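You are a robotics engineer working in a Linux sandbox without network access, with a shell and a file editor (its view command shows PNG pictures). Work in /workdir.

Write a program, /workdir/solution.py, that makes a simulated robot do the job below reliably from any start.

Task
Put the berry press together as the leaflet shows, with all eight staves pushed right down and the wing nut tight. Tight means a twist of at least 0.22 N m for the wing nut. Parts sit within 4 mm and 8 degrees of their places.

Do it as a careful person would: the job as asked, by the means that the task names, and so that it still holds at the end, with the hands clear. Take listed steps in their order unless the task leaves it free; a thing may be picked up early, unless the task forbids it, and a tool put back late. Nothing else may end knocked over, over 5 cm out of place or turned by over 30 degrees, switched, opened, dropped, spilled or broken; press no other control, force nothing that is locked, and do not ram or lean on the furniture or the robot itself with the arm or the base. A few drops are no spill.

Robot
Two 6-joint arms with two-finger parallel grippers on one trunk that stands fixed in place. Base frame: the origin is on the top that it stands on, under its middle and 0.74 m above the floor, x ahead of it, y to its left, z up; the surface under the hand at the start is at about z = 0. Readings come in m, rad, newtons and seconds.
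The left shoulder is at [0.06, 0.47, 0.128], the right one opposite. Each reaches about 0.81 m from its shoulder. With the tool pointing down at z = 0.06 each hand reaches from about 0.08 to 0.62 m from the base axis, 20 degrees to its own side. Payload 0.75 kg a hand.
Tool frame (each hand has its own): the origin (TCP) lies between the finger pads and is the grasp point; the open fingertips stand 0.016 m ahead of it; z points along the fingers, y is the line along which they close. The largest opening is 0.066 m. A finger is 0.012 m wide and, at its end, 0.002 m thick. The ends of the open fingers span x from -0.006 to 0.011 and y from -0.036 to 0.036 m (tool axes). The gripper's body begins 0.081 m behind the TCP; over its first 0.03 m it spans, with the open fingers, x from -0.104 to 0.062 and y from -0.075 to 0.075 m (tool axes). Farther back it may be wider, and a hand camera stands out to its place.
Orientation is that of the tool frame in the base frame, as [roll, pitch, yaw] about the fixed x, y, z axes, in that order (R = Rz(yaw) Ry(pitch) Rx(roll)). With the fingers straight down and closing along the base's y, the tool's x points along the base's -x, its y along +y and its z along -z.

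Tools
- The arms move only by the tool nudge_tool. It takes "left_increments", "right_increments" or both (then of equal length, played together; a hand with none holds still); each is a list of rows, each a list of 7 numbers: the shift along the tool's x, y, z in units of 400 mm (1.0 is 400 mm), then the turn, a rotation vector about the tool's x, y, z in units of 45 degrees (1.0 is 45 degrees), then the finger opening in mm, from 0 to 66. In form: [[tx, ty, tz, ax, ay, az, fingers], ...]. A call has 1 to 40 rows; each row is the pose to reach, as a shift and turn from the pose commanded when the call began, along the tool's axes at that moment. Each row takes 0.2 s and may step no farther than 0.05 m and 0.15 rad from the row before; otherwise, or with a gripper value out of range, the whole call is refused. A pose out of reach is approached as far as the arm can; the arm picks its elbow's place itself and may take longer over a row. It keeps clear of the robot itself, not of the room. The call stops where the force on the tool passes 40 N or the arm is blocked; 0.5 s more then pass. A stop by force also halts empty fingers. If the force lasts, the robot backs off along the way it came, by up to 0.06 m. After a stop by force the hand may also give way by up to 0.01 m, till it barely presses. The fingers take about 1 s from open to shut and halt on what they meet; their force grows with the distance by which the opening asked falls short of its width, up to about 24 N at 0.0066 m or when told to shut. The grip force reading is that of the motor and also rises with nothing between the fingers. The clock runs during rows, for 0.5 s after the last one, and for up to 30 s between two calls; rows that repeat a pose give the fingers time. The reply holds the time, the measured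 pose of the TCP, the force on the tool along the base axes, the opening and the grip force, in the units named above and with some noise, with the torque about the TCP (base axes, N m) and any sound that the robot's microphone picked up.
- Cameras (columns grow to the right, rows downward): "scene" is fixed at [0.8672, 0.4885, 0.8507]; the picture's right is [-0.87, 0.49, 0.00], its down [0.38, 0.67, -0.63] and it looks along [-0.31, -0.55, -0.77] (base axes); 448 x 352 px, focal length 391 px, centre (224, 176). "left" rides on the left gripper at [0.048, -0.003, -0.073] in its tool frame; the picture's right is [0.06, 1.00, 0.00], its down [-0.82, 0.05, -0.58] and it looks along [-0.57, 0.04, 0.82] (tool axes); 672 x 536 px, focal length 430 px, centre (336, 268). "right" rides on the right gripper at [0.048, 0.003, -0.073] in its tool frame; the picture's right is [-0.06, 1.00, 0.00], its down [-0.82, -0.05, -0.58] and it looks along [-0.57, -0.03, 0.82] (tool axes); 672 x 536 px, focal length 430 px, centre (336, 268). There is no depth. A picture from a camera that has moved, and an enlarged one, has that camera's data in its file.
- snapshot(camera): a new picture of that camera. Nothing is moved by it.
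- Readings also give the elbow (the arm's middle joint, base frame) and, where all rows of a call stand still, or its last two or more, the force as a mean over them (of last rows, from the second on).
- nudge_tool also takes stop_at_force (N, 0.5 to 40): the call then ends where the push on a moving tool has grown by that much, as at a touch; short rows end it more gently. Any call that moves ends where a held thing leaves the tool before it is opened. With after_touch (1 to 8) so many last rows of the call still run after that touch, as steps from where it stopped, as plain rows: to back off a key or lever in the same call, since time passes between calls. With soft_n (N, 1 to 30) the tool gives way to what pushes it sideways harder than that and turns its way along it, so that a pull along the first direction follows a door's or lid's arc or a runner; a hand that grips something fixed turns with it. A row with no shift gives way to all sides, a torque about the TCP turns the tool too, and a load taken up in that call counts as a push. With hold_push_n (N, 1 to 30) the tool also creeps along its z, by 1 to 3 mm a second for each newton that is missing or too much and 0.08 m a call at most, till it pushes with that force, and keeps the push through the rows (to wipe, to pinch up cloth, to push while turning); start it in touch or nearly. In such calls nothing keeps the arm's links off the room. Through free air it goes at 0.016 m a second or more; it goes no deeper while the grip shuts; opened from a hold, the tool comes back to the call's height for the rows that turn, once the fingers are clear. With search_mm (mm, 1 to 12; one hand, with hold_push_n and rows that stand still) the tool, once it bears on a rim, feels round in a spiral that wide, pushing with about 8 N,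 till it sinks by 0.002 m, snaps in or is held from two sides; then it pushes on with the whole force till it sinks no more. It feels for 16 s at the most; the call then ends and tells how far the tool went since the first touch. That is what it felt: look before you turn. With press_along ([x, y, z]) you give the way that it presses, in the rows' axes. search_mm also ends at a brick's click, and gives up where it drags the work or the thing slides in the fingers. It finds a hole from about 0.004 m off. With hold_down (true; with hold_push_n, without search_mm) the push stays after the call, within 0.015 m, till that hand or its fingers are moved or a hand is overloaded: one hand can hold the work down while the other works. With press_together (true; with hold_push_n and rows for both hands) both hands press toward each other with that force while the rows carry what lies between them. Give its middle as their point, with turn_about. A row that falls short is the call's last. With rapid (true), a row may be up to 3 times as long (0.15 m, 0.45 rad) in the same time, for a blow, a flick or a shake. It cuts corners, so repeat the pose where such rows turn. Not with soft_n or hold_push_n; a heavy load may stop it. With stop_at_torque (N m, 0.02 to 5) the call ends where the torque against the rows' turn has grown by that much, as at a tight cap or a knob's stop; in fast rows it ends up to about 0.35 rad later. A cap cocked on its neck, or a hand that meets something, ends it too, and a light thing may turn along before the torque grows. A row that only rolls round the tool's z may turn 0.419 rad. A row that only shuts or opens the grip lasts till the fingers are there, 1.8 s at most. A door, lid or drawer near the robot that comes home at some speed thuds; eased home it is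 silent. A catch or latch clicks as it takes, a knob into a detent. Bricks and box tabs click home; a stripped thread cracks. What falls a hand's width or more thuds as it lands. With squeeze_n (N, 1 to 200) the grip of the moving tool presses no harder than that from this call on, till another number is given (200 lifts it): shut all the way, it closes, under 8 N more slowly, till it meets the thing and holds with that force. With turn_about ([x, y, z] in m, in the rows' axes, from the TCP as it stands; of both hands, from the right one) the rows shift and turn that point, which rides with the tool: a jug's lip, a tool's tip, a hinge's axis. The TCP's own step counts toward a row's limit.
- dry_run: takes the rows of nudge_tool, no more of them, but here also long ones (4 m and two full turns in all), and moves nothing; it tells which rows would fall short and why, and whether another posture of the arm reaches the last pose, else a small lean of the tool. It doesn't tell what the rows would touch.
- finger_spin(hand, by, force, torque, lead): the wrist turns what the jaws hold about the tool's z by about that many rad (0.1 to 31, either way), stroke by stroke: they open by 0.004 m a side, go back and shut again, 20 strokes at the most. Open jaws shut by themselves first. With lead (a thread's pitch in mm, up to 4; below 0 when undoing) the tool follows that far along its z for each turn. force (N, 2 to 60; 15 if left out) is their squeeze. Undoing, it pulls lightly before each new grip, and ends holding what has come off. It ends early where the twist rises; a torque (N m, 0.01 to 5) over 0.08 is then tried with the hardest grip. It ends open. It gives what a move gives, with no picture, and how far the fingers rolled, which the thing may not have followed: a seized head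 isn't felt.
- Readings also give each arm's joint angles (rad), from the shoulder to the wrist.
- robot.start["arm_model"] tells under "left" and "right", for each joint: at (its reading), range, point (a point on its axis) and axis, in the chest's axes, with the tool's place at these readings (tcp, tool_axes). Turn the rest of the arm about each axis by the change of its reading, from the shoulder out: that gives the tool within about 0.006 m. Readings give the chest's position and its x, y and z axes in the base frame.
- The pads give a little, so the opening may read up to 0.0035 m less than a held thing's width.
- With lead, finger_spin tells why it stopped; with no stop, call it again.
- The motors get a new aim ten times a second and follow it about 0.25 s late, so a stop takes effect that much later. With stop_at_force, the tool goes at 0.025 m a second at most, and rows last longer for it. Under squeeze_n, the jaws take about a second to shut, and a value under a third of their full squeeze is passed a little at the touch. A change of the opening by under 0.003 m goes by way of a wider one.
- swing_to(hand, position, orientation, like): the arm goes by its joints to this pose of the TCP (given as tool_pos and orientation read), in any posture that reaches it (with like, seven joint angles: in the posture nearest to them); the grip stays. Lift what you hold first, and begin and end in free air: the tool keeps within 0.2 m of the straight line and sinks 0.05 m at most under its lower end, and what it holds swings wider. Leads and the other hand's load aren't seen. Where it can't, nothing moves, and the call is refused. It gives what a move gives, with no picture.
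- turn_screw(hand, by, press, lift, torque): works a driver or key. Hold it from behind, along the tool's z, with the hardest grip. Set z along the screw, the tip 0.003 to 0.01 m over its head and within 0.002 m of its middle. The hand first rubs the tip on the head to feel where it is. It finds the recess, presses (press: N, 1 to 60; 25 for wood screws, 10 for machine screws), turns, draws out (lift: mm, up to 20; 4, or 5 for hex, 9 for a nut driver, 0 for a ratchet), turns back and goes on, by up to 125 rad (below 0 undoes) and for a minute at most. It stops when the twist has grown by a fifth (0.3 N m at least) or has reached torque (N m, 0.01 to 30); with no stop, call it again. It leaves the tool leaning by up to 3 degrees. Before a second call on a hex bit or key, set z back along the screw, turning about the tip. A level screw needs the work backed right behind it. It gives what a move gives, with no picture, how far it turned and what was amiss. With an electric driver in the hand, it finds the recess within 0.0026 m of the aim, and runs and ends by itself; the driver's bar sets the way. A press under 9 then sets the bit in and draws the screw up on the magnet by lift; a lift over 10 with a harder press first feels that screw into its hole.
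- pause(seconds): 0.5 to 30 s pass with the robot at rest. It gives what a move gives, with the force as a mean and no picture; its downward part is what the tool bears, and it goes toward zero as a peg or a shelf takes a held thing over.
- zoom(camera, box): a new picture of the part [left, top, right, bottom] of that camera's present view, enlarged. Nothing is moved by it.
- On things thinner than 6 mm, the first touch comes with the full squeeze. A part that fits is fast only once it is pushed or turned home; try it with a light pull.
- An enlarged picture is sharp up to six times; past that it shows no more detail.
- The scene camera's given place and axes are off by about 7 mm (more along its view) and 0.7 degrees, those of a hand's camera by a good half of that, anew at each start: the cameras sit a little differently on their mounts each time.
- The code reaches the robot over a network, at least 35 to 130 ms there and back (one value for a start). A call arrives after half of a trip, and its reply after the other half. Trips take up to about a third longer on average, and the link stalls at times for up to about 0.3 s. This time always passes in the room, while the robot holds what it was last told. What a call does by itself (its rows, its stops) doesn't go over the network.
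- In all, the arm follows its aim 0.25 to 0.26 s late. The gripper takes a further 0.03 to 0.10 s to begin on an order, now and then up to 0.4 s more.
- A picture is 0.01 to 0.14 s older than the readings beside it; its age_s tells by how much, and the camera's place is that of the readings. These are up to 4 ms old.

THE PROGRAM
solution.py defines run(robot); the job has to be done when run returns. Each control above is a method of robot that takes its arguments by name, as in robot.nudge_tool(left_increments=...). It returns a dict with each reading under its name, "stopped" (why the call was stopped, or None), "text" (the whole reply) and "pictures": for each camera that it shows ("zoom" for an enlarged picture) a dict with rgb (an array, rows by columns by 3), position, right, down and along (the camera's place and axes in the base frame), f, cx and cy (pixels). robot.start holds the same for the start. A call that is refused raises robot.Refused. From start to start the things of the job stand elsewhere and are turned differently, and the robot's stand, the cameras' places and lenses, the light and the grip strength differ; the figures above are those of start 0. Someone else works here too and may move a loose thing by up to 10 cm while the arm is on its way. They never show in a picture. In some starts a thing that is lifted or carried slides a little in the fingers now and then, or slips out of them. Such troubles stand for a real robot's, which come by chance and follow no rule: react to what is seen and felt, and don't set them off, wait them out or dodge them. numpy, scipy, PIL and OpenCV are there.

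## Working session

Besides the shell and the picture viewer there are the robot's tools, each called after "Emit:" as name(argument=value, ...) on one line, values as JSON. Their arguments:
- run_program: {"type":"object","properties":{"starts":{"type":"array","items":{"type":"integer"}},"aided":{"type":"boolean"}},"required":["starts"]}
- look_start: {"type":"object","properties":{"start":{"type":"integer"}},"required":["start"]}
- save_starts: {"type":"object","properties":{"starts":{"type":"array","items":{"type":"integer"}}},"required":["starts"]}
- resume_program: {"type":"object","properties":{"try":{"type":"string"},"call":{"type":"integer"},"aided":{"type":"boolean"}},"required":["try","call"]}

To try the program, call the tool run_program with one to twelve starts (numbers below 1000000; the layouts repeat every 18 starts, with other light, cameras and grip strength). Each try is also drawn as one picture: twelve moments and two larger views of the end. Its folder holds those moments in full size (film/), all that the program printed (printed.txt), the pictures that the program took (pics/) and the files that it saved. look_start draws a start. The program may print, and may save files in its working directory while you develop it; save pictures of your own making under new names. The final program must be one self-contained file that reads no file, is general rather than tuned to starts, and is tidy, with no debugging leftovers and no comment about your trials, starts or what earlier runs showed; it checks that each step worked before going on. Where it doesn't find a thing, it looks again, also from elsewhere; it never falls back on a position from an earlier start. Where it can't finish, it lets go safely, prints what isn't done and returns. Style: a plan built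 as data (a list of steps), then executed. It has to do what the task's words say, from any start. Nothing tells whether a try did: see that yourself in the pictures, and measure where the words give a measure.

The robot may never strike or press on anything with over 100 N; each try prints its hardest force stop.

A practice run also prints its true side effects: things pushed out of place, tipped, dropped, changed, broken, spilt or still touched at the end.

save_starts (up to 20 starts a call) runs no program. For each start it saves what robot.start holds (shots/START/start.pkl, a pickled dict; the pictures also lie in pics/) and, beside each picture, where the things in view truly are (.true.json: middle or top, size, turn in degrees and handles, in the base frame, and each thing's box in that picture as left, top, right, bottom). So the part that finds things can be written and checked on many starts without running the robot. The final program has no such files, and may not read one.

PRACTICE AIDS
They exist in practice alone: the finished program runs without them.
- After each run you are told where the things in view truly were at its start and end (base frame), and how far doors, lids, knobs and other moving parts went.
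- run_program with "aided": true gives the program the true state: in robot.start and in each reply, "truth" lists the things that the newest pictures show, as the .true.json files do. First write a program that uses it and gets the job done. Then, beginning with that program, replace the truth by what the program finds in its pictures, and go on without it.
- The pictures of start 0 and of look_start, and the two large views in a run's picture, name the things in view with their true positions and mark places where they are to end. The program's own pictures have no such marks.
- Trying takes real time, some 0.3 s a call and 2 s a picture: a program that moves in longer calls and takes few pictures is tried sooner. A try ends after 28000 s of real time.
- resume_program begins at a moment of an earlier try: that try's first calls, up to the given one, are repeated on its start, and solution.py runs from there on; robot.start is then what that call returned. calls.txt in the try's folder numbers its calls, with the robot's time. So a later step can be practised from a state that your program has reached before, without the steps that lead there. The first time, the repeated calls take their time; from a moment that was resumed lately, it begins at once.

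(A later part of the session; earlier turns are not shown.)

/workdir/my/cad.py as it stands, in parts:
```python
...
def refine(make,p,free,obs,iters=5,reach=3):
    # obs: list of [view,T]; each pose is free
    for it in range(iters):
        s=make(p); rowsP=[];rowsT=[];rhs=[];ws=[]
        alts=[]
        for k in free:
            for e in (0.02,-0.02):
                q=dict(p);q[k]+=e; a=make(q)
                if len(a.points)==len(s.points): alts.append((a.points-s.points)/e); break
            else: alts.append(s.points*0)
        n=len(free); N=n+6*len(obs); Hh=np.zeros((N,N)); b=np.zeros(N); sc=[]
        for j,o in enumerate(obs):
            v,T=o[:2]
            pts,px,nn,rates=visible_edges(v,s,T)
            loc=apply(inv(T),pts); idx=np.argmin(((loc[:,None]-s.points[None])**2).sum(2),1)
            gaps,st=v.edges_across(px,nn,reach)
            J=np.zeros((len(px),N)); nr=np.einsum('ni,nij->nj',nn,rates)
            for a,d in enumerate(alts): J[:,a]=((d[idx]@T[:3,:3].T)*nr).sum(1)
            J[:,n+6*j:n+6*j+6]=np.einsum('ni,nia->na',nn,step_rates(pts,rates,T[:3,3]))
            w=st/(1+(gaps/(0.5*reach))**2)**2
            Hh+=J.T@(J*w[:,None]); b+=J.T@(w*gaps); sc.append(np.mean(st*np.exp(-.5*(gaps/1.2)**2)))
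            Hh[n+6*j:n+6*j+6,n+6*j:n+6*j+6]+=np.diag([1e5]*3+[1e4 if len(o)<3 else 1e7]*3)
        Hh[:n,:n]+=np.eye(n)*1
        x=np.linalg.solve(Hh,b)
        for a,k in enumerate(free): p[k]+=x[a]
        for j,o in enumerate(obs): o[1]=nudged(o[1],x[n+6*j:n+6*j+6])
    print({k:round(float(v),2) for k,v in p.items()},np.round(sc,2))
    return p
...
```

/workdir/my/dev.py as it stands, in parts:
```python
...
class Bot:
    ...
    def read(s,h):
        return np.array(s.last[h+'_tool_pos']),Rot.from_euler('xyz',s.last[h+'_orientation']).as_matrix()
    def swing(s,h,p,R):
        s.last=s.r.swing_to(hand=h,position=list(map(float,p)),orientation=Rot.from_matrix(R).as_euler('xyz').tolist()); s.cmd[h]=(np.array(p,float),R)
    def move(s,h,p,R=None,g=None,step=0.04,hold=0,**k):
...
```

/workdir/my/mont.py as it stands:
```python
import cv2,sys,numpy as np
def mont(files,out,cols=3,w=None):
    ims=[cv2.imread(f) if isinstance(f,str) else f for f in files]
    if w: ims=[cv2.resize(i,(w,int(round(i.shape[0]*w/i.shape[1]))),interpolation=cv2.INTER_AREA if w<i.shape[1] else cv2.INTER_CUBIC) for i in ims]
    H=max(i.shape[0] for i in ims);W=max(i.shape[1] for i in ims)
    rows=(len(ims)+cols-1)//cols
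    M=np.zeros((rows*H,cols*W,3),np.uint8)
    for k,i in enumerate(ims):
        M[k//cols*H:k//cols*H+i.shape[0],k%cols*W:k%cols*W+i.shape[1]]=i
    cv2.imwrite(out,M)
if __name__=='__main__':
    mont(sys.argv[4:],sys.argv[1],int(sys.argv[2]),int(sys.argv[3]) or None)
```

View /workdir/my/a.png

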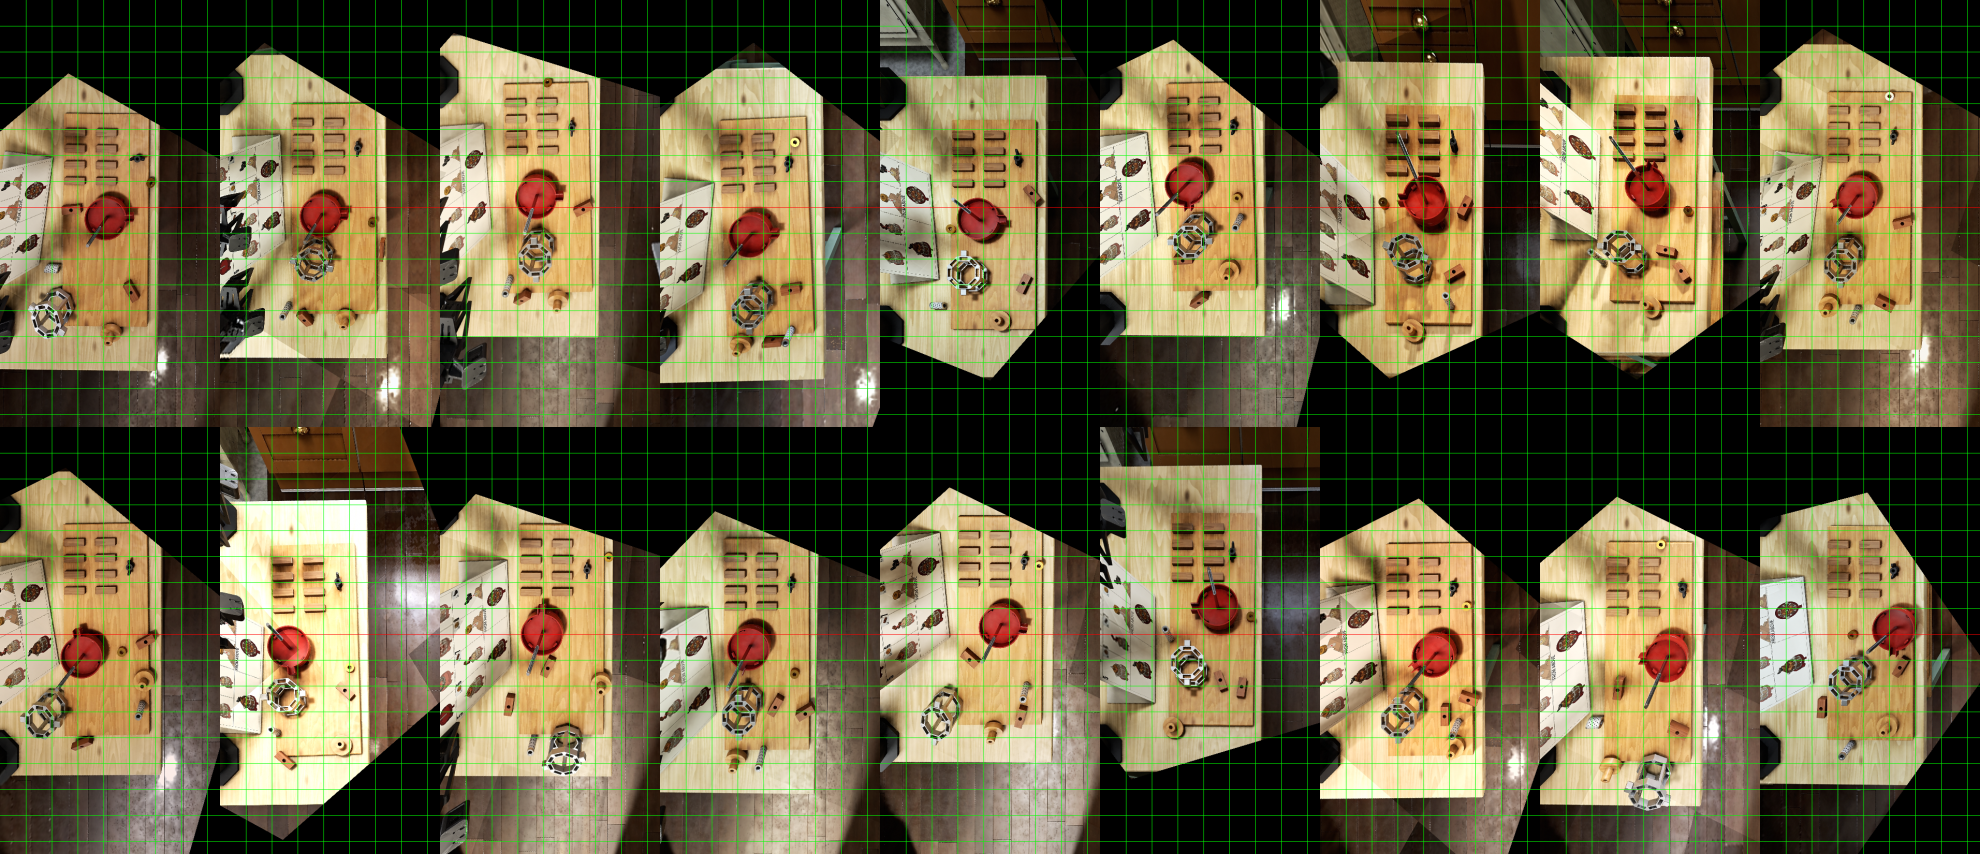

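View /workdir/shots/1/mosaic.png

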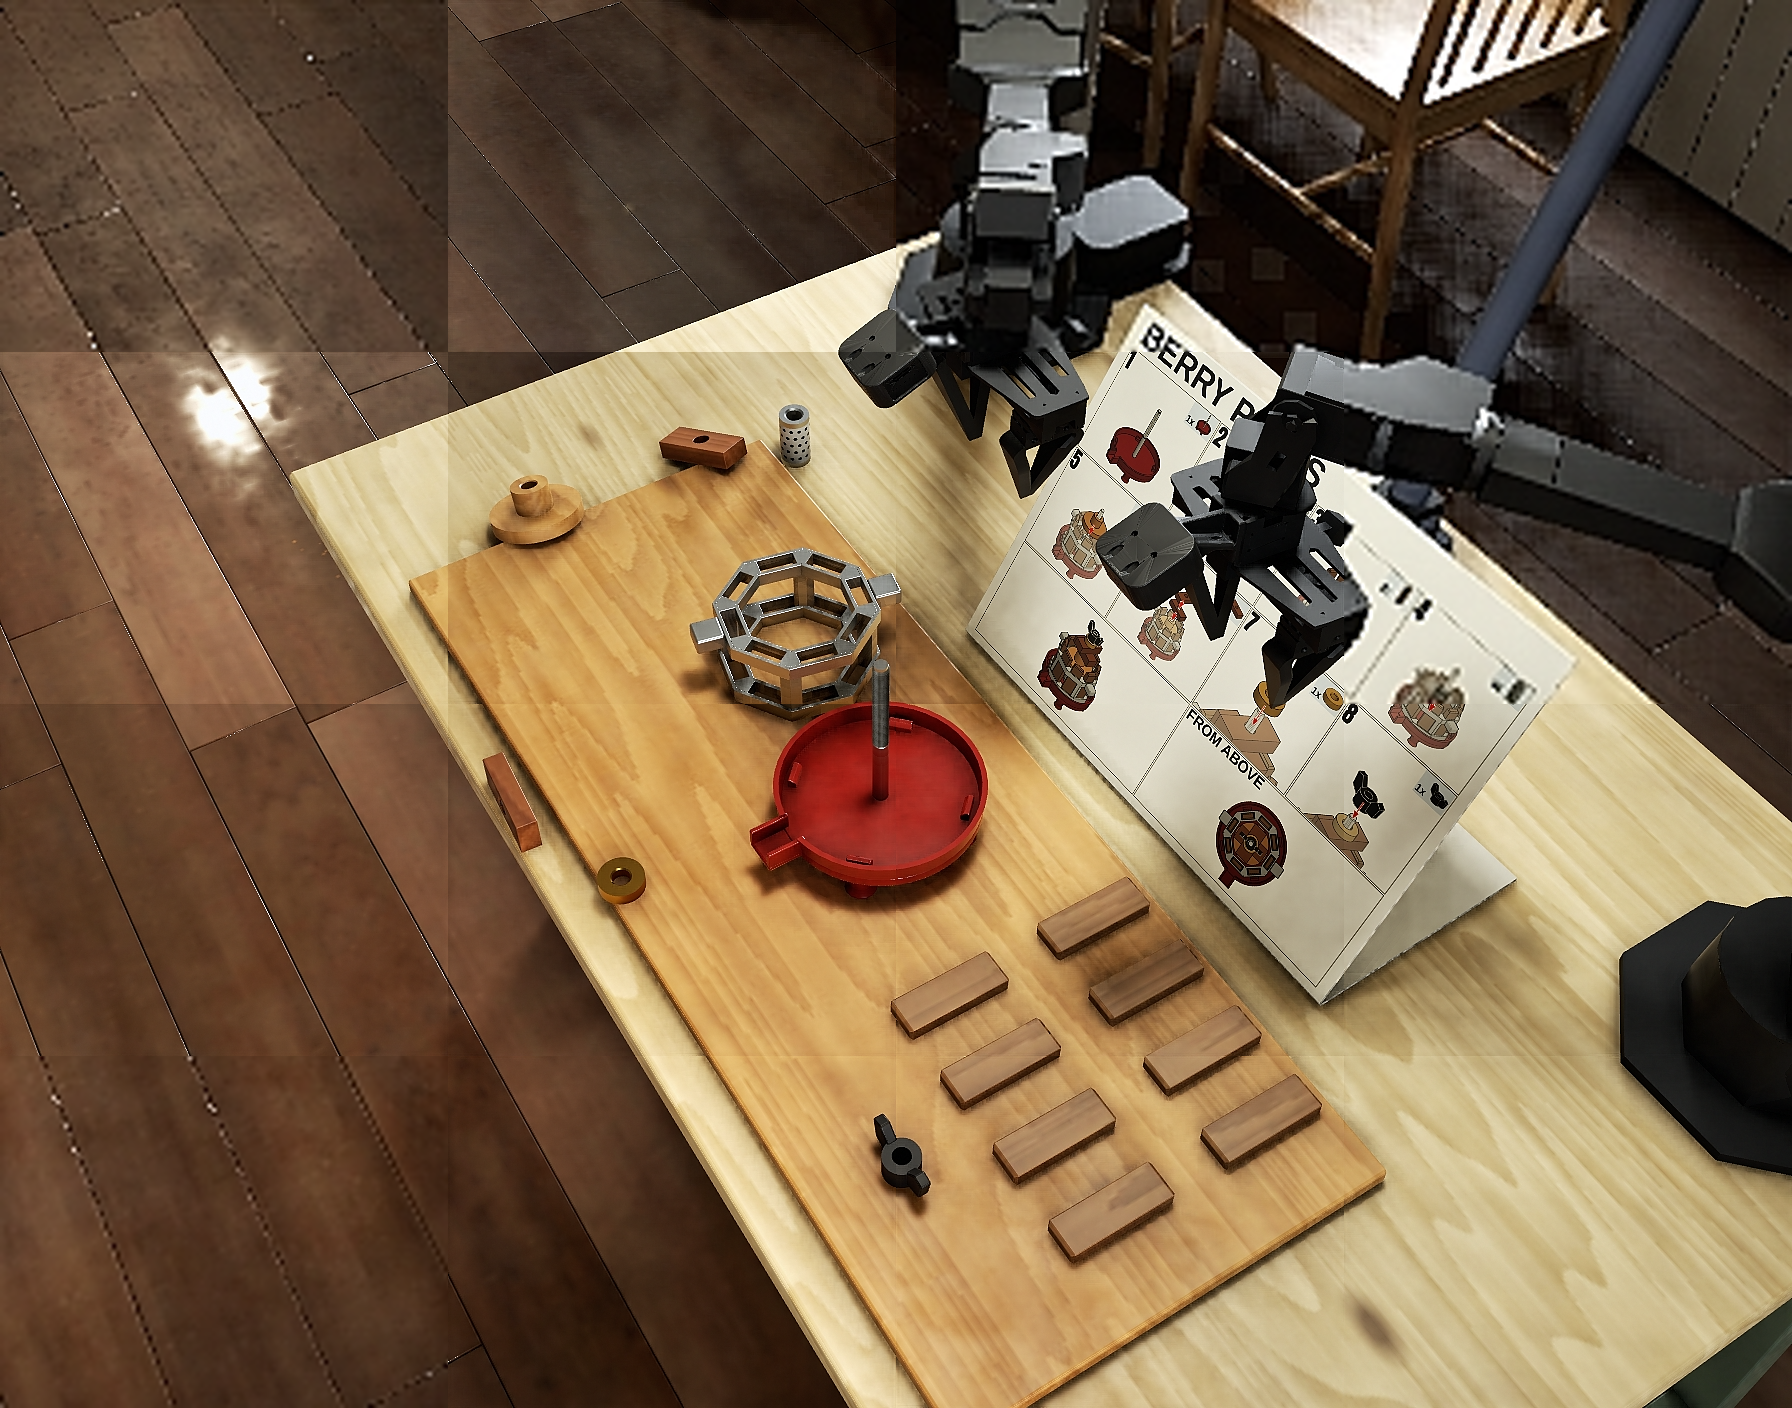

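```bash
cd /workdir; cat > src/a_geometry.py <<'EOF'
import itertools
from dataclasses import dataclass, field

import cv2
import numpy as np
from scipy.spatial import ConvexHull
from scipy.spatial.transform import Rotation

cv2.setNumThreads(1)

MM = 0.001
DEG = np.pi / 180
EX, EY, EZ = np.eye(3)


class Trouble(Exception):
    """A step did not go as planned."""


# ---------------------------------------------------------------- poses (4 x 4 matrices)

def rot(vector):
    return cv2.Rodrigues(np.array(vector, float))[0]


def rotvec(matrix):
    return Rotation.from_matrix(matrix[:3, :3]).as_rotvec()


def pose(position=(0, 0, 0), axes=None):
    T = np.eye(4)
    T[:3, 3] = position
    if axes is not None:
        T[:3, :3] = axes[:3, :3]
    return T


def shift(x=0.0, y=0.0, z=0.0):
    return pose((x, y, z))


def turn(axis, angle):
    return pose(axes=rot(np.asarray(axis, float) * angle))


def inv(T):
    return pose(-T[:3, :3].T @ T[:3, 3], T[:3, :3].T)


def apply(T, points):
    return np.asarray(points) @ T[:3, :3].T + T[:3, 3]


def nudged(T, step):
    """T shifted by step[:3] and turned about its own origin by step[3:], both in the outer frame's axes."""
    return pose(T[:3, 3] + step[:3], rot(step[3:]) @ T[:3, :3])


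def step_between(A, B):
    """The step with nudged(A, step) == B."""
    return np.concatenate([B[:3, 3] - A[:3, 3], rotvec(B[:3, :3] @ A[:3, :3].T)])


def moved(T, offset):
    return pose(T[:3, 3] + offset, T)


def norm(v):
    return float(np.linalg.norm(v))


def unit(v):
    v = np.asarray(v, float)
    return v / np.maximum(np.linalg.norm(v, axis=-1, keepdims=True), 1e-12)


def skew(v):
    return np.array([[0, -v[2], v[1]], [v[2], 0, -v[0]], [-v[1], v[0], 0]])


def cross(a, b):
    return skew(a) @ b


def carry(origin, new_origin):
    """Turns a small step about one point into the same step about another."""
    matrix = np.eye(6)
    matrix[:3, 3:] = skew(origin - new_origin)
    return matrix


def wrap(angle, period=2 * np.pi):
    return (angle + period / 2) % period - period / 2


def heading_of(v):
    return float(np.arctan2(v[1], v[0]))


def angle_between(a, b):
    return float(np.arccos(np.clip(unit(a) @ unit(b), -1, 1)))


def aligning(a, b):
    """The smallest rotation that takes direction a to direction b."""
    return rot(unit(cross(a, b)) * angle_between(a, b))


def spread_of(shifts, turns, axes=np.eye(3)):
    """The covariance of a step from standard deviations (m, rad) along the given axes."""
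    root = np.zeros((6, 6))
    root[:3, :3], root[3:, 3:] = axes[:3, :3] * shifts, axes[:3, :3] * turns
    return root @ root.T
EOF
cat > src/b_shapes.py <<'EOF'


# ---------------------------------------------------------------- shapes

SHARP, OUTLINE, HOLLOW = 0, 1, 2


class Shape:
    """Points along a thing's edges, with the faces that meet there, and the convex solids it is made of."""

    def __init__(self, spacing=2 * MM):
        self.spacing = spacing
        self.rows, self.solids, self.corners = [], [], []

    def edge(self, a, b, face1, face2, kind=SHARP, T=np.eye(4)):
        a, b = apply(T, [a, b])
        count = max(1, round(norm(b - a) / self.spacing))
        rest = np.concatenate([unit(b - a), T[:3, :3] @ unit(face1), T[:3, :3] @ unit(face2), [kind]])
        self.rows += [np.concatenate([a + (b - a) * (k + 0.5) / count, rest]) for k in range(count)]

    def loop(self, outline, z, up, hole=False, kind=SHARP, T=np.eye(4)):
        """The rim of a counter-clockwise outline on a face that looks up (1) or down (-1)."""
        for a, b in zip(outline, np.roll(outline, -1, 0)):
            side = np.array([b[1] - a[1], a[0] - b[0], 0]) * (-1 if hole else 1)
            self.edge([*a, z], [*b, z], up * EZ, side, kind, T)

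    def hull(self, corners):
        self.solids.append(np.unique(ConvexHull(corners).equations.round(6), axis=0))
        self.corners.append(np.asarray(corners))

    def solid(self, outline, low, high, T=np.eye(4)):
        self.hull(apply(T, [[*p, z] for z in (low, high) for p in outline]))

    def prism(self, outline, low, high, T=np.eye(4), smooth=False, rims=(True, True), uprights=True):
        self.solid(outline, low, high, T)
        for wanted, z, up in zip(rims, (low, high), (-1, 1)):
            if wanted:
                self.loop(outline, z, up, T=T)
        along = np.roll(outline, -1, 0) - outline
        sides = np.c_[along[:, 1], -along[:, 0], np.zeros(len(along))]
        for k, p in enumerate(outline if uprights else []):
            self.edge([*p, low], [*p, high], sides[k - 1], sides[k], OUTLINE if smooth else SHARP, T)

    def cylinder(self, radius, low, high, rims=(True, True)):
        count = int(np.clip(2 * np.pi * radius / self.spacing, 24, 64))
        self.prism(circle(radius, count), low, high, smooth=True, rims=rims)

    def bore(self, radius, low, high):
        self.loop(circle(radius), low, -1, True)
        self.loop(circle(radius), high, 1, True)

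    def done(self):
        rows = np.array(self.rows).reshape(-1, 13)
        self.points, self.tangents, self.face1, self.face2 = (rows[:, k:k + 3] for k in (0, 3, 6, 9))
        self.kind = rows[:, 12]
        self.planes = np.vstack(self.solids)
        self.firsts = np.cumsum([0] + [len(planes) for planes in self.solids[:-1]])
        self.skin = thinned(np.vstack([self.points, *map(skin_of, self.corners)]), max(4 * MM, self.spacing))
        self.corners = np.vstack(self.corners)
        self.corners = self.corners[ConvexHull(self.corners).vertices]
        self.low, self.high = self.corners.min(0), self.corners.max(0)
        self.middle = (self.low + self.high) / 2
        self.radius = np.linalg.norm(self.corners - self.middle, axis=1).max()
        return self

    def facing(self, eye):
        """Which edge points an eye (in the shape's frame) would see if nothing were in between."""
        to_eye = unit(eye - self.points)
        a, b = (to_eye * self.face1).sum(1), (to_eye * self.face2).sum(1)
        return np.where(self.kind == SHARP, np.maximum(a, b) > 0.03,
                        np.where(self.kind == OUTLINE, a * b < 0, np.minimum(a, b) > 0.03))

    def hides(self, points, eye, grow=-0.3 * MM):
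        """Which points the solids hide from the eye, all in the shape's frame."""
        depth = points @ self.planes[:, :3].T + self.planes[:, 3] - grow
        rate = self.planes[:, :3] @ eye + self.planes[:, 3] - grow - depth
        meet = -depth / np.where(np.abs(rate) < 1e-12, 1e-12, rate)
        enter = np.maximum.reduceat(np.where(rate <= -1e-12, meet, 0), self.firsts, 1)
        leave = np.minimum.reduceat(np.where(rate > -1e-12, meet, 1), self.firsts, 1)
        return (np.maximum(enter, 0) < np.minimum(leave, 1)).any(1)

    def distance(self, T, points, far=0.05):
        """About how far the nearest of the points lies from the shape at T, up to far."""
        local = (points - T[:3, 3]) @ T[:3, :3]
        local = local[((local > self.low - far) & (local < self.high + far)).all(1)]
        if not len(local):
            return far
        heights = local @ self.planes[:, :3].T + self.planes[:, 3]
        return min(far, np.maximum.reduceat(heights, self.firsts, 1).max(1, initial=-1, where=False).min()
                   if False else np.maximum.reduceat(heights, self.firsts, 1).min())


def skin_of(corners, spacing=6 * MM):
    """Points on the edges and across the faces of the corners' convex hull."""
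    pairs = {tuple(sorted(pair)) for face in ConvexHull(corners).simplices for pair in itertools.combinations(face, 2)}
    return np.vstack([np.linspace(corners[a], corners[b], 2 + int(norm(corners[a] - corners[b]) / spacing))
                      for a, b in pairs])


def thinned(points, cell):
    return points[np.unique(np.round(points / cell), axis=0, return_index=True)[1]]


def circle(radius, count=24, start=0.0):
    angles = start + np.arange(count) * 2 * np.pi / count
    return radius * np.c_[np.cos(angles), np.sin(angles)]


def octagon(apothem):
    return circle(apothem / np.cos(np.pi / 8), 8, np.pi / 8)


def rectangle(x0, x1, y0, y1):
    return np.array([[x0, y0], [x1, y0], [x1, y1], [x0, y1]])


def centred(length, width):
    return rectangle(-length / 2, length / 2, -width / 2, width / 2)
EOF
python3 - <<'EOF'
import re
p='/workdir/src/b_shapes.py'; s=open(p).read()
s=s.replace("""        return min(far, np.maximum.reduceat(heights, self.firsts, 1).max(1, initial=-1, where=False).min()
                   if False else np.maximum.reduceat(heights, self.firsts, 1).min())""","""        return min(far, np.maximum.reduceat(heights, self.firsts, 1).min())""")
open(p,'w').write(s)
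EOF
cat > src/c_parts.py <<'EOF'


# ---------------------------------------------------------------- the parts, the board and the hand

BOARD_TOP = 14 * MM
BOARD_SIZE = np.array([330, 810]) * MM
PAN_FLOOR, PAN_RADIUS, SPINDLE_TOP = 27 * MM, 77 * MM, 171 * MM
SLOT_RADIUS = 50.7 * MM
FINGER_TIP = 16 * MM
PAD_MIDDLE = 3 * MM


def pan_shape():
    s = Shape(3 * MM)
    outer, inner, top, bottom = PAN_RADIUS, 73 * MM, 43 * MM, 24.5 * MM
    s.solid(circle(outer, 32), bottom, PAN_FLOOR)
    half = np.array([1, np.tan(np.pi / 24)])
    for k in range(1, 24):
        s.solid([r * half * [1, side] for r in (inner, outer - 0.6 * MM) for side in (-1, 1)], PAN_FLOOR, top,
                turn(EZ, (k - 6) * np.pi / 12))
    for a, b in itertools.pairwise(circle(1, 144, -np.pi / 2)[5:-4]):
        out = np.r_[a + b, 0]
        for r, z, faces, kind in ((outer, top, (EZ, out), SHARP), (inner, top, (EZ, -out), SHARP),
                                  (inner, PAN_FLOOR, (EZ, -out), HOLLOW), (outer, bottom, (-EZ, out), SHARP)):
            s.edge([*a * r, z], [*b * r, z], *faces, kind)
    for x in (-12.4, 10.4):
        s.prism(rectangle(x, x + 2, -100, -77) * MM, 23 * MM, 41 * MM)
    s.prism(rectangle(-10.4, 10.4, -100, -77) * MM, 23 * MM, PAN_FLOOR, uprights=False)
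    s.cylinder(5.9 * MM, PAN_FLOOR, SPINDLE_TOP)
    for k in range(4):
        s.prism(rectangle(62, 67, -9, 9) * MM, PAN_FLOOR, 37 * MM, turn(EZ, (k + 0.5) * np.pi / 2))
    return s.done()


def cage_shape():
    s = Shape(2.5 * MM)
    outer, inner = 59.7 * MM, 41.4 * MM
    half = np.array([1, np.tan(np.pi / 8)])
    for low, high in np.array([[-30, -18.5], [18.5, 30]]) * MM:
        for k in range(8):
            T = turn(EZ, k * np.pi / 4)
            s.solid([r * half * [1, side] for r in (inner, outer) for side in (-1, 1)], low, high, T)
            s.loop(rectangle(44.6, 56.8, -14.7, 14.7) * MM, high, 1, True, T=T)
        for z, up in ((low, -1), (high, 1)):
            s.loop(octagon(outer), z, up)
            s.loop(octagon(inner), z, up, True)
    for k in range(4):
        s.prism(rectangle(47, 60.7, -5, 5) * MM, -18.5 * MM, 18.5 * MM, turn(EZ, (k - 0.25) * np.pi / 2),
                rims=(False, False))
    for k in range(2):
        s.prism(rectangle(59.7, 82, -10.7, 10.7) * MM, 17.5 * MM, 30 * MM, turn(EZ, k * np.pi))
    return s.done()


def stave_shape():
    s = Shape()
    big, small, shoulder, end = centred(11, 28) * MM, centred(7, 24) * MM, 38 * MM, 40 * MM
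    s.hull([[*p, up * z] for outline, z in ((big, shoulder), (small, end)) for p in outline for up in (-1, 1)])
    sides = [-EY, EX, EY, -EX]
    for k in range(4):
        s.edge([*big[k], -shoulder], [*big[k], shoulder], sides[k - 1], sides[k])
        for up in (-1, 1):
            bevel = sides[k] + up * EZ
            s.edge([*big[k], up * shoulder], [*big[k - 3], up * shoulder], sides[k], bevel, OUTLINE)
            s.edge([*small[k], up * end], [*small[k - 3], up * end], up * EZ, bevel)
    return s.done()


def ring_shape(radius, height, bore):
    s = Shape()
    s.cylinder(radius, -height / 2, height / 2)
    s.bore(bore, -height / 2, height / 2)
    return s.done()


def plate_shape():
    s = Shape()
    s.cylinder(39 * MM, -17 * MM, -5 * MM)
    s.cylinder(16 * MM, -5 * MM, 17 * MM, rims=(False, True))
    s.loop(circle(16 * MM, 40), -5 * MM, 1, kind=HOLLOW)
    s.bore(7.6 * MM, -17 * MM, 17 * MM)
    return s.done()


def block_shape():
    s = Shape()
    s.prism(centred(72, 30) * MM, -8 * MM, 8 * MM)
    s.bore(7 * MM, -8 * MM, 8 * MM)
    return s.done()


def nut_shape():
    s = Shape(1.5 * MM)
    s.cylinder(13 * MM, -9 * MM, 9 * MM)
    s.bore(6.3 * MM, -9 * MM, 9 * MM)
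    wing = np.array([[11, -6], [26, -0.6], [29, 17.6], [21, 19], [11, 8.6]]) * MM
    for k in range(2):
        s.prism(wing, -3.25 * MM, 3.25 * MM, turn(EZ, k * np.pi) @ turn(EX, np.pi / 2))
    return s.done()


def board_shape():
    s = Shape(10 * MM)
    s.prism(centred(*BOARD_SIZE), 0, BOARD_TOP)
    return s.done()


def leaflet_shape(width=0.39, length=0.30, lean=25 * DEG, foot=0.15):
    """The leaflet's frame lies under the middle of its lower edge, with x towards the board."""
    s = Shape(10 * MM)
    face = turn(EY, np.pi / 2 - lean)
    s.prism(rectangle(-length, 0, -width / 2, width / 2), -2 * MM, 0, face, rims=(False, True), uprights=False)
    for y in np.linspace(-width / 2, width / 2, 20)[:-1]:
        s.solid(rectangle(-length, 0, y, y + width / 19), -2 * MM, -1 * MM, face)
    s.solid(rectangle(-foot, 0, -width / 2, width / 2), 0, 2 * MM)
    return s.done()


def finger_shape(side):
    """A finger at zero opening, in the tool's frame; side is the sign of its y."""
    def corner(back, front, outer):
        x = PAD_MIDDLE + (5.8 * MM + 0.205 * back if front else -5.8 * MM - 0.345 * back)
        return np.array([x, side * (min(1.2 * MM + 0.4 * back, 27 * MM) if outer else 0.087 * back), FINGER_TIP - back])

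    s = Shape(1 * MM)
    for a, b in (((0, 1, 1), (40 * MM, 1, 1)), ((0, 0, 0), (40 * MM, 0, 0)), ((0, 1, 0), (0, 0, 0))):
        s.edge(corner(*a), corner(*b), EX, EX)
    s.hull([corner(back, front, outer) for back in (0, 65 * MM) for front in (0, 1) for outer in (0, 1)])
    s.solid(rectangle(-31, 30, side * 5, side * 28) * MM, -73 * MM, -49 * MM)
    return s.done()


def palm_shape():
    """The rail, the two cameras and the wrist, each somewhat larger than it is."""
    s = Shape(10 * MM)
    for outline, low, high in (((-36, 36, -82, 82), -116, -70), ((-108, -36, -27, 27), -145, -75),
                               ((36, 68, -17, 17), -105, -63), ((-45, 45, -40, 40), -225, -116)):
        s.solid(rectangle(*outline) * MM, low * MM, high * MM)
    return s.done()


def link_shape():
    s = Shape(15 * MM)
    s.solid(octagon(42 * MM), -0.03, 0.33)
    return s.done()


BOARD, LEAFLET, PALM, LINK = board_shape(), leaflet_shape(), palm_shape(), link_shape()
FINGERS = {side: finger_shape(side) for side in (-1, 1)}

UPRIGHT, FLIPPED = np.eye(4), turn(EX, np.pi)
X_UP, Y_UP = turn(EY, -np.pi / 2), turn(EX, np.pi / 2)


@dataclass(eq=False)
class Kind:
    name: str
    shape: Shape
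    fold: int                 # it looks the same this many times in a turn about its z; 0 if it is round
    flips: bool               # it looks the same upside down
    rests: list               # the ways it can lie on a flat top, the wanted one first
    leans: tuple = ()         # tilts at which it may lie on the board's edge

    def likes(self, round_fold=24):
        """The turns that leave it looking the same."""
        fold = self.fold or round_fold
        return [turn(EZ, 2 * np.pi * k / fold) @ flip for flip in (UPRIGHT, FLIPPED)[:1 + self.flips]
                for k in range(fold)]


PAN = Kind("pan", pan_shape(), 1, False, [UPRIGHT])
CAGE = Kind("cage", cage_shape(), 2, False, [UPRIGHT], (9 * DEG,))
STAVE = Kind("stave", stave_shape(), 2, True, [X_UP, Y_UP], (14 * DEG, 30 * DEG))
TUBE = Kind("drain tube", ring_shape(13 * MM, 50 * MM, 8.2 * MM), 0, True, [UPRIGHT, X_UP], (18 * DEG,))
PLATE = Kind("pressing plate", plate_shape(), 0, False, [UPRIGHT], (14 * DEG,))
BLOCK = Kind("pressing block", block_shape(), 2, True, [UPRIGHT, Y_UP], (15 * DEG, 29 * DEG))
COLLAR = Kind("thrust collar", ring_shape(17 * MM, 10 * MM, 7.8 * MM), 0, True, [UPRIGHT], (30 * DEG, 50 * DEG))
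NUT = Kind("wing nut", nut_shape(), 2, False, [UPRIGHT])
EOF
cat > src/d_vision.py <<'EOF'


# ---------------------------------------------------------------- fitting shapes to pictures

BINS = 12
EDGE_CONTRAST = 0.016


class View:
    """A picture, its camera's pose (x right, y down, z along) and maps of its edges."""

    def __init__(self, rgb, f, centre, camera, mask=None):
        self.rgb, self.f, self.centre, self.camera = rgb, f, np.asarray(centre, float), camera
        self.height, self.width = rgb.shape[:2]
        self.mask = np.zeros(rgb.shape[:2], bool) if mask is None else mask
        self.slopes, self.maps = None, {}

    @staticmethod
    def of(picture):
        axes = np.c_[picture["right"], picture["down"], picture["along"]]
        camera = pose(picture["position"], Rotation.from_matrix(axes).as_matrix())
        return View(np.asarray(picture["rgb"]), picture["f"], [picture["cx"] - 0.5, picture["cy"] - 0.5], camera)

    def part(self, pixels, border, shrink=1):
        """The part of the picture round some pixels, or None if there is next to nothing of it."""
        size = [self.width, self.height]
        low = np.clip(np.floor(pixels.min(0) - border), 0, size).astype(int)
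        count = (np.clip(np.ceil(pixels.max(0) + border), 0, size).astype(int) - low) // shrink
        if count.min() < 12:
            return None
        window = np.s_[low[1]:low[1] + count[1] * shrink, low[0]:low[0] + count[0] * shrink]
        rgb = cv2.resize(self.rgb[window], count.tolist(), interpolation=cv2.INTER_AREA)
        mask = self.mask[window].reshape(count[1], shrink, count[0], shrink).any((1, 3))
        return View(rgb, self.f / shrink, (self.centre - low + 0.5) / shrink - 0.5, self.camera, mask)

    @property
    def eye(self):
        return self.camera[:3, 3]

    def project(self, points):
        local = (np.asarray(points) - self.eye) @ self.camera[:3, :3]
        return self.centre + self.f * local[..., :2] / np.maximum(local[..., 2:], 5e-3)

    def on_level(self, pixels, z):
        xy = (np.asarray(pixels, float) - self.centre) / self.f
        rays = np.concatenate([xy, np.ones(xy.shape[:-1] + (1,))], -1) @ self.camera[:3, :3].T
        return self.eye + rays * (z - self.eye[2]) / np.minimum(rays[..., 2:], -1e-3)

    def shows(self, pixels, border=3):
        u, v = np.round(pixels).astype(int).T
        inside = (u >= border) & (v >= border) & (u < self.width - border) & (v < self.height - border)
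        return inside & ~self.mask[np.clip(v, 0, self.height - 1), np.clip(u, 0, self.width - 1)]

    def pixel_rates(self, points):
        """How the pixels of points change as the points move: n x 2 x 3."""
        axes = self.camera[:3, :3]
        local = (points - self.eye) @ axes
        z = local[:, 2, None, None]
        return self.f / z * (axes.T[:2] - local[:, :2, None] / z * axes.T[2])

    def gradients(self):
        """Each colour's slopes along the rows and columns, as shares of its brightness nearby."""
        if self.slopes is None:
            colour = cv2.GaussianBlur(self.rgb.astype(np.float32), (0, 0), 0.9)
            gain = 0.125 / (cv2.blur(colour, (21, 21)) + 30) * ~self.mask[..., None]
            self.slopes = cv2.Sobel(colour, cv2.CV_32F, 1, 0) * gain, cv2.Sobel(colour, cv2.CV_32F, 0, 1) * gain
        return self.slopes

    def edge_maps(self, blur):
        """For each direction, how much each pixel lies near an edge of that direction (0 to 255)."""
        if 0 not in self.maps:
            gx, gy = self.gradients()
            xx, yy, xy = (np.einsum("ijk,ijk->ij", a, b) / 3 for a, b in ((gx, gx), (gy, gy), (gx, gy)))
            size = np.sqrt(xx + yy)
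            across = 0.5 * np.arctan2(2 * xy, xx - yy)
            v, u = np.indices(size.shape, np.float32)
            du, dv = np.cos(across), np.sin(across)
            beside = [cv2.remap(size, u + s * du, v + s * dv, cv2.INTER_LINEAR) for s in (-1, 1)]
            ridge = size >= np.maximum(*beside)
            strength = 255 * size[ridge] ** 2 / (size[ridge] ** 2 + EDGE_CONTRAST ** 2)
            off = wrap(across[ridge] - np.arange(BINS)[:, None] * np.pi / BINS, np.pi)
            self.maps[0] = np.zeros((BINS, *size.shape), np.uint8)
            self.maps[0][:, ridge] = strength * np.exp(-0.5 * (off / 0.22) ** 2)
        if blur not in self.maps:
            disc = cv2.getStructuringElement(cv2.MORPH_ELLIPSE, (2 * (blur // 2) + 1,) * 2)
            self.maps[blur] = np.array([cv2.GaussianBlur(cv2.dilate(m, disc), (0, 0), 0.5 + 0.4 * blur)
                                        for m in self.maps[0]])
        return self.maps[blur]

    def edges_across(self, pixels, normals, reach):
        """Along each normal, the offset and strength of the edge that best continues it."""
        steps = np.arange(-reach - 1, reach + 1.01, 0.5, dtype=np.float32)
        u, v = (pixels[:, :, None] + normals[:, :, None] * steps).astype(np.float32).transpose(1, 0, 2)
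        gx, gy = (cv2.remap(g, u, v, cv2.INTER_LINEAR) for g in self.gradients())
        nx, ny = normals[:, 0, None, None], normals[:, 1, None, None]
        size = np.sqrt(((gx * nx + gy * ny) ** 2).mean(2))
        slant = np.sqrt(((gx * ny - gy * nx) ** 2).mean(2))
        left, mid, right = size[:, :-2], size[:, 1:-1], size[:, 2:]
        peak = (mid >= left) & (mid > right) & (slant[:, 1:-1] < 0.6 * mid)
        strength = peak * mid ** 2 / (mid ** 2 + EDGE_CONTRAST ** 2)
        best = np.argmax(strength * np.exp(-0.5 * (steps[1:-1] / (0.6 * reach)) ** 2), 1)
        rows = np.arange(len(best))
        a, b, c = left[rows, best], mid[rows, best], right[rows, best]
        fine = np.clip(0.5 * (a - c) / np.minimum(a - 2 * b + c, -1e-9), -1, 1)
        return steps[1:-1][best] + 0.5 * fine, strength[rows, best]


def unhidden(points, eye, others):
    """Which points none of the other bodies [(shape, pose)] hides from the eye."""
    keep = np.ones(len(points), bool)
    rays = unit(points - eye)
    for shape, T in others:
        middle = apply(T, shape.middle) - eye
        near = keep & (middle @ middle - (rays @ middle) ** 2 < shape.radius ** 2)
        if near.any():
            back = inv(T)
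            keep[near] = ~shape.hides(apply(back, points[near]), apply(back, eye))
    return keep


def visible_edges(view, shape, T, others=()):
    """Edge points of a shape at T that the view shows: positions, pixels, pixel normals and pixel rates."""
    chosen = np.flatnonzero(shape.facing(apply(inv(T), view.eye)))
    points = apply(T, shape.points[chosen])
    keep = view.shows(view.project(points)) & ((points - view.eye) @ view.camera[:3, 2] > 0.02)
    keep[keep] = unhidden(points[keep], view.eye, [(shape, T), *others])
    chosen, points = chosen[keep], points[keep]
    rates = view.pixel_rates(points)
    along = np.einsum("nij,nj->ni", rates, shape.tangents[chosen] @ T[:3, :3].T)
    keep = np.linalg.norm(along, axis=1) > 0.25 * np.linalg.norm(rates, axis=(1, 2)) / np.sqrt(2)
    normals = unit(along[:, ::-1] * [-1, 1])
    return points[keep], view.project(points[keep]), normals[keep], rates[keep]


def direction_bins(normals):
    return np.round(np.arctan2(normals[:, 1], normals[:, 0]) / np.pi * BINS).astype(int) % BINS


def gather(view, bodies, step, origin, others):
    """Visible edge points of bodies that make a step about origin: pixels, normals and rates by the step."""
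    motion = pose(origin + step[:3], rot(step[3:])) @ pose(-origin)
    placed = [(shape, motion @ T) for shape, T in bodies]
    found = [visible_edges(view, shape, T, [*others, *placed[:k], *placed[k + 1:]])
             for k, (shape, T) in enumerate(placed)]
    points, pixels, normals, rates = (np.concatenate(part) for part in zip(*found))
    return pixels, normals, np.concatenate([rates, np.cross((points - origin - step[:3])[:, None], rates)], 2)


def search(view, pixels, normals, rates, count=2500):
    """A random search, from coarse to fine, for steps that lay edge points on the picture's edges.

    The rates are by a step of unit spread, and so are the steps that it returns.
    """
    random = np.random.default_rng(1)
    keep = random.permutation(len(pixels))[:260]
    pixels, bins, rates = pixels[keep].astype(np.float32) + 0.5, direction_bins(normals[keep]), rates[keep]
    stiffness = np.einsum("nia,nib->ab", rates, rates) / len(rates)
    flat = rates.reshape(-1, 6).T.astype(np.float32)

    def merit(tries, blur):
        u, v = (pixels + (tries.astype(np.float32) @ flat).reshape(len(tries), -1, 2)).transpose(2, 0, 1)
        u, v = np.clip(u, 0, view.width - 1).astype(np.int32), np.clip(v, 0, view.height - 1).astype(np.int32)
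        return view.edge_maps(blur)[bins, v, u].mean(1) / (255 if blur > 1 else 128) - 0.004 * (tries ** 2).sum(1)

    def distinct(tries, merits, apart, most):
        kept = []
        for k in np.argsort(-merits)[:300]:
            gaps = tries[kept] - tries[k]
            if np.all(np.einsum("na,ab,nb->n", gaps, stiffness, gaps) > apart ** 2):
                kept.append(k)
                if len(kept) == most:
                    break
        return tries[kept]

    width = np.sqrt(np.trace(stiffness))
    blurs = [b for b in (12, 6, 3, 1) if b <= max(3, width / 2)]
    tries = np.vstack([np.zeros(6), random.normal(size=(int(min(count, 60 * width ** 1.5)), 6))])
    for blur, most in zip(blurs, (24, 16, 10, 6)[-len(blurs):]):
        jitter = np.linalg.cholesky(np.linalg.inv(np.eye(6) * 2 + stiffness / (0.6 * blur + 0.5) ** 2))
        tries = distinct(tries, merit(tries, blur), blur, most)
        for scale in (1.5, 1.0, 0.6):
            more = tries[:, None] + random.normal(size=(len(tries), 50, 6)) @ jitter.T * scale
            more[:, 0] = tries
            merits = merit(more.reshape(-1, 6), blur).reshape(len(tries), -1)
            tries = more[np.arange(len(tries)), merits.argmax(1)]
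    return distinct(tries, merit(tries, 1), 1.5, 3 if width > 4 else 1)


@dataclass
class Fit:
    step: np.ndarray          # what the bodies have to move by
    spread: np.ndarray        # the covariance of that step
    score: float = 0.0        # the share of their edge points that lie on edges of the picture
    count: int = 0            # how many edge points are in view


def polish(view, bodies, origin, spread, step, others):
    """Least squares on the distances between the bodies' edges and the picture's."""
    prior = np.linalg.inv(spread)
    for reach in (4, 3, 2, 2):
        pixels, normals, rates = gather(view, bodies, step, origin, others)
        if len(pixels) < 12:
            return Fit(step, spread)
        gaps, strengths = view.edges_across(pixels, normals, reach)
        rows = np.einsum("ni,nia->na", normals, rates)
        change = np.zeros(6)
        for _ in range(4):
            left = gaps - rows @ change
            weights = strengths / (1 + (left / (0.35 * reach)) ** 2) ** 2 * min(0.5, 60 / len(gaps))
            information = rows.T @ (rows * weights[:, None])
            change = np.linalg.solve(information + prior, rows.T @ (weights * gaps) - prior @ step)
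        step = np.concatenate([step[:3] + change[:3], rotvec(rot(change[3:]) @ rot(step[3:]))])
    score = float(np.mean(strengths * np.exp(-0.5 * (left / 1.2) ** 2)))
    return Fit(step, np.linalg.inv(information + prior), score, len(gaps))


def fit(view, bodies, origin, spread, others=()):
    """Moves bodies [(shape, pose)] as one, within the spread of a step about origin, to match the view."""
    root = np.linalg.cholesky(spread)
    pixels, normals, rates = gather(view, bodies, np.zeros(6), origin, others)
    if len(pixels) < 12:
        return Fit(np.zeros(6), spread)
    rates = rates @ root
    near = view.part(pixels, 25 + 3 * np.sqrt((rates ** 2).sum(2).max()))
    steps = search(near, pixels + near.centre - view.centre, normals, rates) @ root.T
    fits = [polish(near, bodies, origin, spread, step, others) for step in steps]
    most = max(f.count for f in fits) + 1
    return max(fits, key=lambda f: f.score * (f.count / most) ** 0.3 - 0.003 * f.step @ np.linalg.solve(spread, f.step))
EOF
cat > my/vis.py <<'EOF'
import glob,pickle,sys,numpy as np,cv2,time
np.set_printoptions(precision=4,suppress=True,linewidth=170)
for f in sorted(glob.glob('/workdir/src/*.py')): exec(compile(open(f).read(),f,'exec'))
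sys.path.insert(0,'/workdir/my')
from mont import mont
def overlay(view,things,others=(),scale=2,col=(0,255,0),im=None,crop=True,pad=25):
    if im is None: im=cv2.resize(np.ascontiguousarray(view.rgb[...,::-1]),None,fx=scale,fy=scale,interpolation=cv2.INTER_CUBIC)
    allp=[]
    for k,(s,T) in enumerate(things):
        _,px,n,_=visible_edges(view,s,T,[*others,*things[:k],*things[k+1:]])
        for p in px: cv2.circle(im,tuple(np.round(((p+.5)*scale-.5)*16).astype(int).tolist()),14,col,-1,cv2.LINE_AA,4)
        allp.append(px)
    allp=np.vstack(allp)
    if crop and len(allp):
        a=np.maximum((allp.min(0)-pad)*scale,0).astype(int);b=((allp.max(0)+pad)*scale).astype(int)
        im=im[a[1]:b[1],a[0]:b[0]]
    return im
def load(run,start=None): return pickle.load(open(glob.glob(f'/workdir/runs/{run:03d}_start{start if start is not None else chr(42)}/log.pkl')[0],'rb'))
def mosaic(st):
    d=pickle.load(open(f'/workdir/shots/{st}/start.pkl','rb')); b=View.of(d['pictures']['scene'])
    M=cv2.imread(f'/workdir/shots/{st}/mosaic.png')[...,::-1].copy(); mask=np.zeros(M.shape[:2],bool)
    for k in range(1,4): mask[k*352-3:k*352+3]=1; mask[:,k*448-3:k*448+3]=1
    return View(M,b.f*4,(b.centre+.5)*4-.5,b.camera,mask),d
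def truths(st):
    import json
    T={}
    for c in('scene','left','right'):
        for t in json.load(open(f'/workdir/shots/{st}/pics/000_{c}.true.json'))['things']:
            if t['centre'] not in [u['centre'] for u in T.setdefault(t['name'],[])]: T[t['name']].append(t)
    return T
def pan_pose(t): return pose([*t['centre'][:2],.014],turn(EZ,t['yaw']*DEG))@shift(y=.0115)
EOF
cat > my/t11.py <<'EOF'
from vis import *
from scipy.optimize import minimize
cams={}
for st in range(18):
    v,d=mosaic(st); T=truths(st)
    S=np.array([t['centre'] for t in T['oak stave']]); far=S[S[:,0]>S[:,0].mean()]; yaw=-np.polyfit(far[:,1],far[:,0],1)[0]
    B=[(PAN.shape,pan_pose(T['press pan'][0]))]+[(STAVE.shape,pose([*s[:2],.0195],turn(EZ,yaw))@X_UP) for s in S]
    c=T['stave cage'][0]
    if c['tilt']==0: B.append((CAGE.shape,pose(c['centre'],turn(EZ,c['yaw']*DEG))))
    t=time.time()
    o=np.array([.5,0,.02]); C=carry(v.eye,o); f=fit(v,B,o,C@spread_of(8*MM,.7*DEG)@C.T)
    M=pose(o+f.step[:3],rot(f.step[3:]))@pose(-o); cam=inv(M)@v.camera
    print(st,'%.2f %.1fs'%(f.score,time.time()-t),step_between(v.camera,cam)*np.r_[[1000]*3,[57.3]*3],S.mean(0),'%.1f'%(yaw/DEG))
    cams[st]=(cam,pose([*S.mean(0)[:2],0],turn(EZ,yaw)))
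pickle.dump(cams,open('cams.pkl','wb'))
EOF
cd my; time python3 t11.py
```

```text
0 0.80 0.9s [ 7.9194  3.2014 -1.7901  0.0201 -0.0051  0.5263] [0.465 0.198 0.02 ] -0.0
1 0.77 1.1s [ 0.6941 12.6704  5.166  -0.0855  0.4871 -0.4643] [0.465 0.248 0.02 ] -0.0
2 0.78 0.7s [-0.3061 -0.7453  1.439  -0.4415 -0.0567  0.3166] [0.4564 0.3045 0.02  ] 1.6
3 0.70 0.8s [-2.519  -0.5659 -7.9751  0.2844 -0.4876 -0.9565] [0.451  0.1955 0.02  ] 1.3
4 0.82 0.6s [-5.7559  4.7219  0.832   0.4098  0.4003  0.068 ] [0.465 0.198 0.02 ] -0.0
5 0.79 0.7s [ 0.6581  1.3803  0.3923 -0.6929  0.2252 -0.2911] [0.4585 0.31   0.02  ] 0.9
6 0.76 0.5s [ 3.4711  0.096  -1.7454 -0.5347 -0.0313  0.4754] [0.465 0.198 0.02 ] -0.0
7 0.79 0.6s [-1.583  -0.59    5.5269  0.4507  0.281   0.3273] [0.459  0.3075 0.02  ] -0.6
8 0.77 0.6s [ 1.4524 12.4538  6.1049  0.4531  0.3063  0.1864] [0.4602 0.299  0.02  ] -0.3
9 0.81 0.5s [3.2405 9.6264 8.6405 0.4681 0.0772 0.0152] [0.4495 0.279  0.02  ] 0.9
10 0.81 0.5s [ 1.647   0.489  -1.2719  0.2155  0.2103 -0.6802] [0.4107 0.199  0.02  ] 1.2
11 0.79 0.5s [-0.0308 -6.6334 -0.1848 -0.3204 -0.041   0.2535] [0.515 0.248 0.02 ] -0.0
12 0.75 1.0s [ 5.5252  3.6115 -1.7965 -0.2064 -0.1273  0.8529] [0.4671 0.202  0.02  ] 1.3
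13 0.79 1.0s [-1.6999 -1.7195  1.9697 -0.5613 -0.0296  0.513 ] [0.5058 0.2785 0.02  ] 0.3
14 0.72 0.7s [  1.5139 -16.1614   7.0457  -0.4465   0.4323   0.001 ] [0.474  0.2865 0.02  ] -0.6
15 0.75 1.2s [ 2.2853  2.7135 -2.118  -0.0967 -0.0735 -0.3878] [0.4663 0.193  0.02  ] 0.3
16 0.77 0.8s [-2.5219 -3.8525 -5.7546  0.791   0.2684  0.2275] [0.465 0.198 0.02 ] -0.0
17 0.73 0.8s [ -4.5853  -5.0407 -10.4752  -0.0162   0.336    0.1278] [0.465 0.248 0.02 ] -0.0
real	0m17.464s
user	0m24.193s
sys	0m1.513s
```

```bash
cd /workdir/my; cat > t12.py <<'EOF'
from vis import *
from scipy.optimize import least_squares
cams=pickle.load(open('cams.pkl','rb'))
v,d=mosaic(1); v.camera=cams[1][0]
px=np.array([(969,634),(1320,1004),(1143,305),(1577,660),(1517,882)])
def m(x):
    T=pose([x[0],x[1],0],turn(EZ,x[2])); w,l,a,f=x[3:]
    return v.project(apply(T,[[0,-w/2,0],[0,w/2,0],[-l*np.sin(a),-w/2,l*np.cos(a)],[-l*np.sin(a),w/2,l*np.cos(a)],[-f,w/2,0]])).ravel()-px.ravel()
s=least_squares(m,[.3,0,0,.39,.3,.4,.15]); print(s.x,s.x[5]/DEG,s.fun)
for st in range(18):
    v,d=mosaic(st); v.camera,F=cams[st]
    o=[]
    for axis,rng,across in((0,(-.16,-.08),(-.55,-.3)),(0,(.18,.245),(-.55,.1)),(1,(-.7,-.6),(-.1,.2)),(1,(.12,.22),(-.1,.2))):
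        a=np.arange(*rng,.0005); b=np.linspace(*across,100); A,Bv=np.meshgrid(a,b)
        P=apply(F,np.stack([A,Bv,A*0+.014] if axis==0 else [Bv,A,A*0+.014],-1)); p=v.project(P).astype(np.float32)
        I=np.log(cv2.remap(v.rgb,p[...,0],p[...,1],cv2.INTER_LINEAR).astype(float)+20); g=np.abs(np.median(np.diff(I,axis=1),0)).sum(1)
        o.append(a[g.argmax()]*1000+.25)
    print(st,np.round(o,1),v.eye)
EOF
python3 t12.py
```

```text
[0.3129 0.0786 0.0404 0.4185 0.3039 0.5018 0.1889] 28.74975779197889 [-0.6731 -0.0748  1.8225  1.8997  1.4568 -1.0024 -1.4154  0.6307 -1.0865 -1.6792]
0 [-108.2  219.3 -655.8  163.8] [0.8751 0.4917 0.8489]
1 [-107.2  220.3 -655.8  165.3] [0.9333 0.7275 1.1491]
2 [-107.2  219.8 -656.3  165.3] [0.6852 0.7116 0.8264]
3 [-105.2  222.3 -655.3  165.8] [1.1157 0.6673 1.0714]
4 [-108.7  219.8 -658.3  160.3] [ 1.0159 -0.4624  0.9191]
5 [-105.2  220.8 -656.3  164.3] [0.9441 0.6121 0.7764]
6 [-152.2  220.3 -665.8  158.8] [ 0.9    -0.8916  0.6652]
7 [-108.7  227.8 -657.3  158.3] [ 1.2384 -0.9223  0.8722]
8 [-106.7  220.3 -655.3  163.8] [0.8689 0.6075 0.8967]
9 [-108.2  218.8 -655.8  163.3] [0.8998 0.562  0.8322]
10 [-109.2  220.3 -659.8  159.3] [ 0.8339 -0.5458  0.9399]
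11 [-106.7  220.3 -654.3  166.3] [0.7274 0.6589 0.7467]
12 [-109.2  225.3 -655.3  169.8] [0.8047 0.6235 0.7453]
13 [-107.7  219.3 -656.3  168.8] [0.8801 0.6481 0.7776]
14 [-108.7  218.3 -664.3  159.8] [ 0.7284 -0.6701  0.8698]
15 [-109.7  228.3 -655.8  164.3] [1.0118 0.5021 0.7605]
16 [-106.7  221.3 -655.3  166.8] [0.8954 0.6376 0.7133]
17 [-108.2  221.8 -656.8  163.8] [1.0993 0.4444 0.8186]
```

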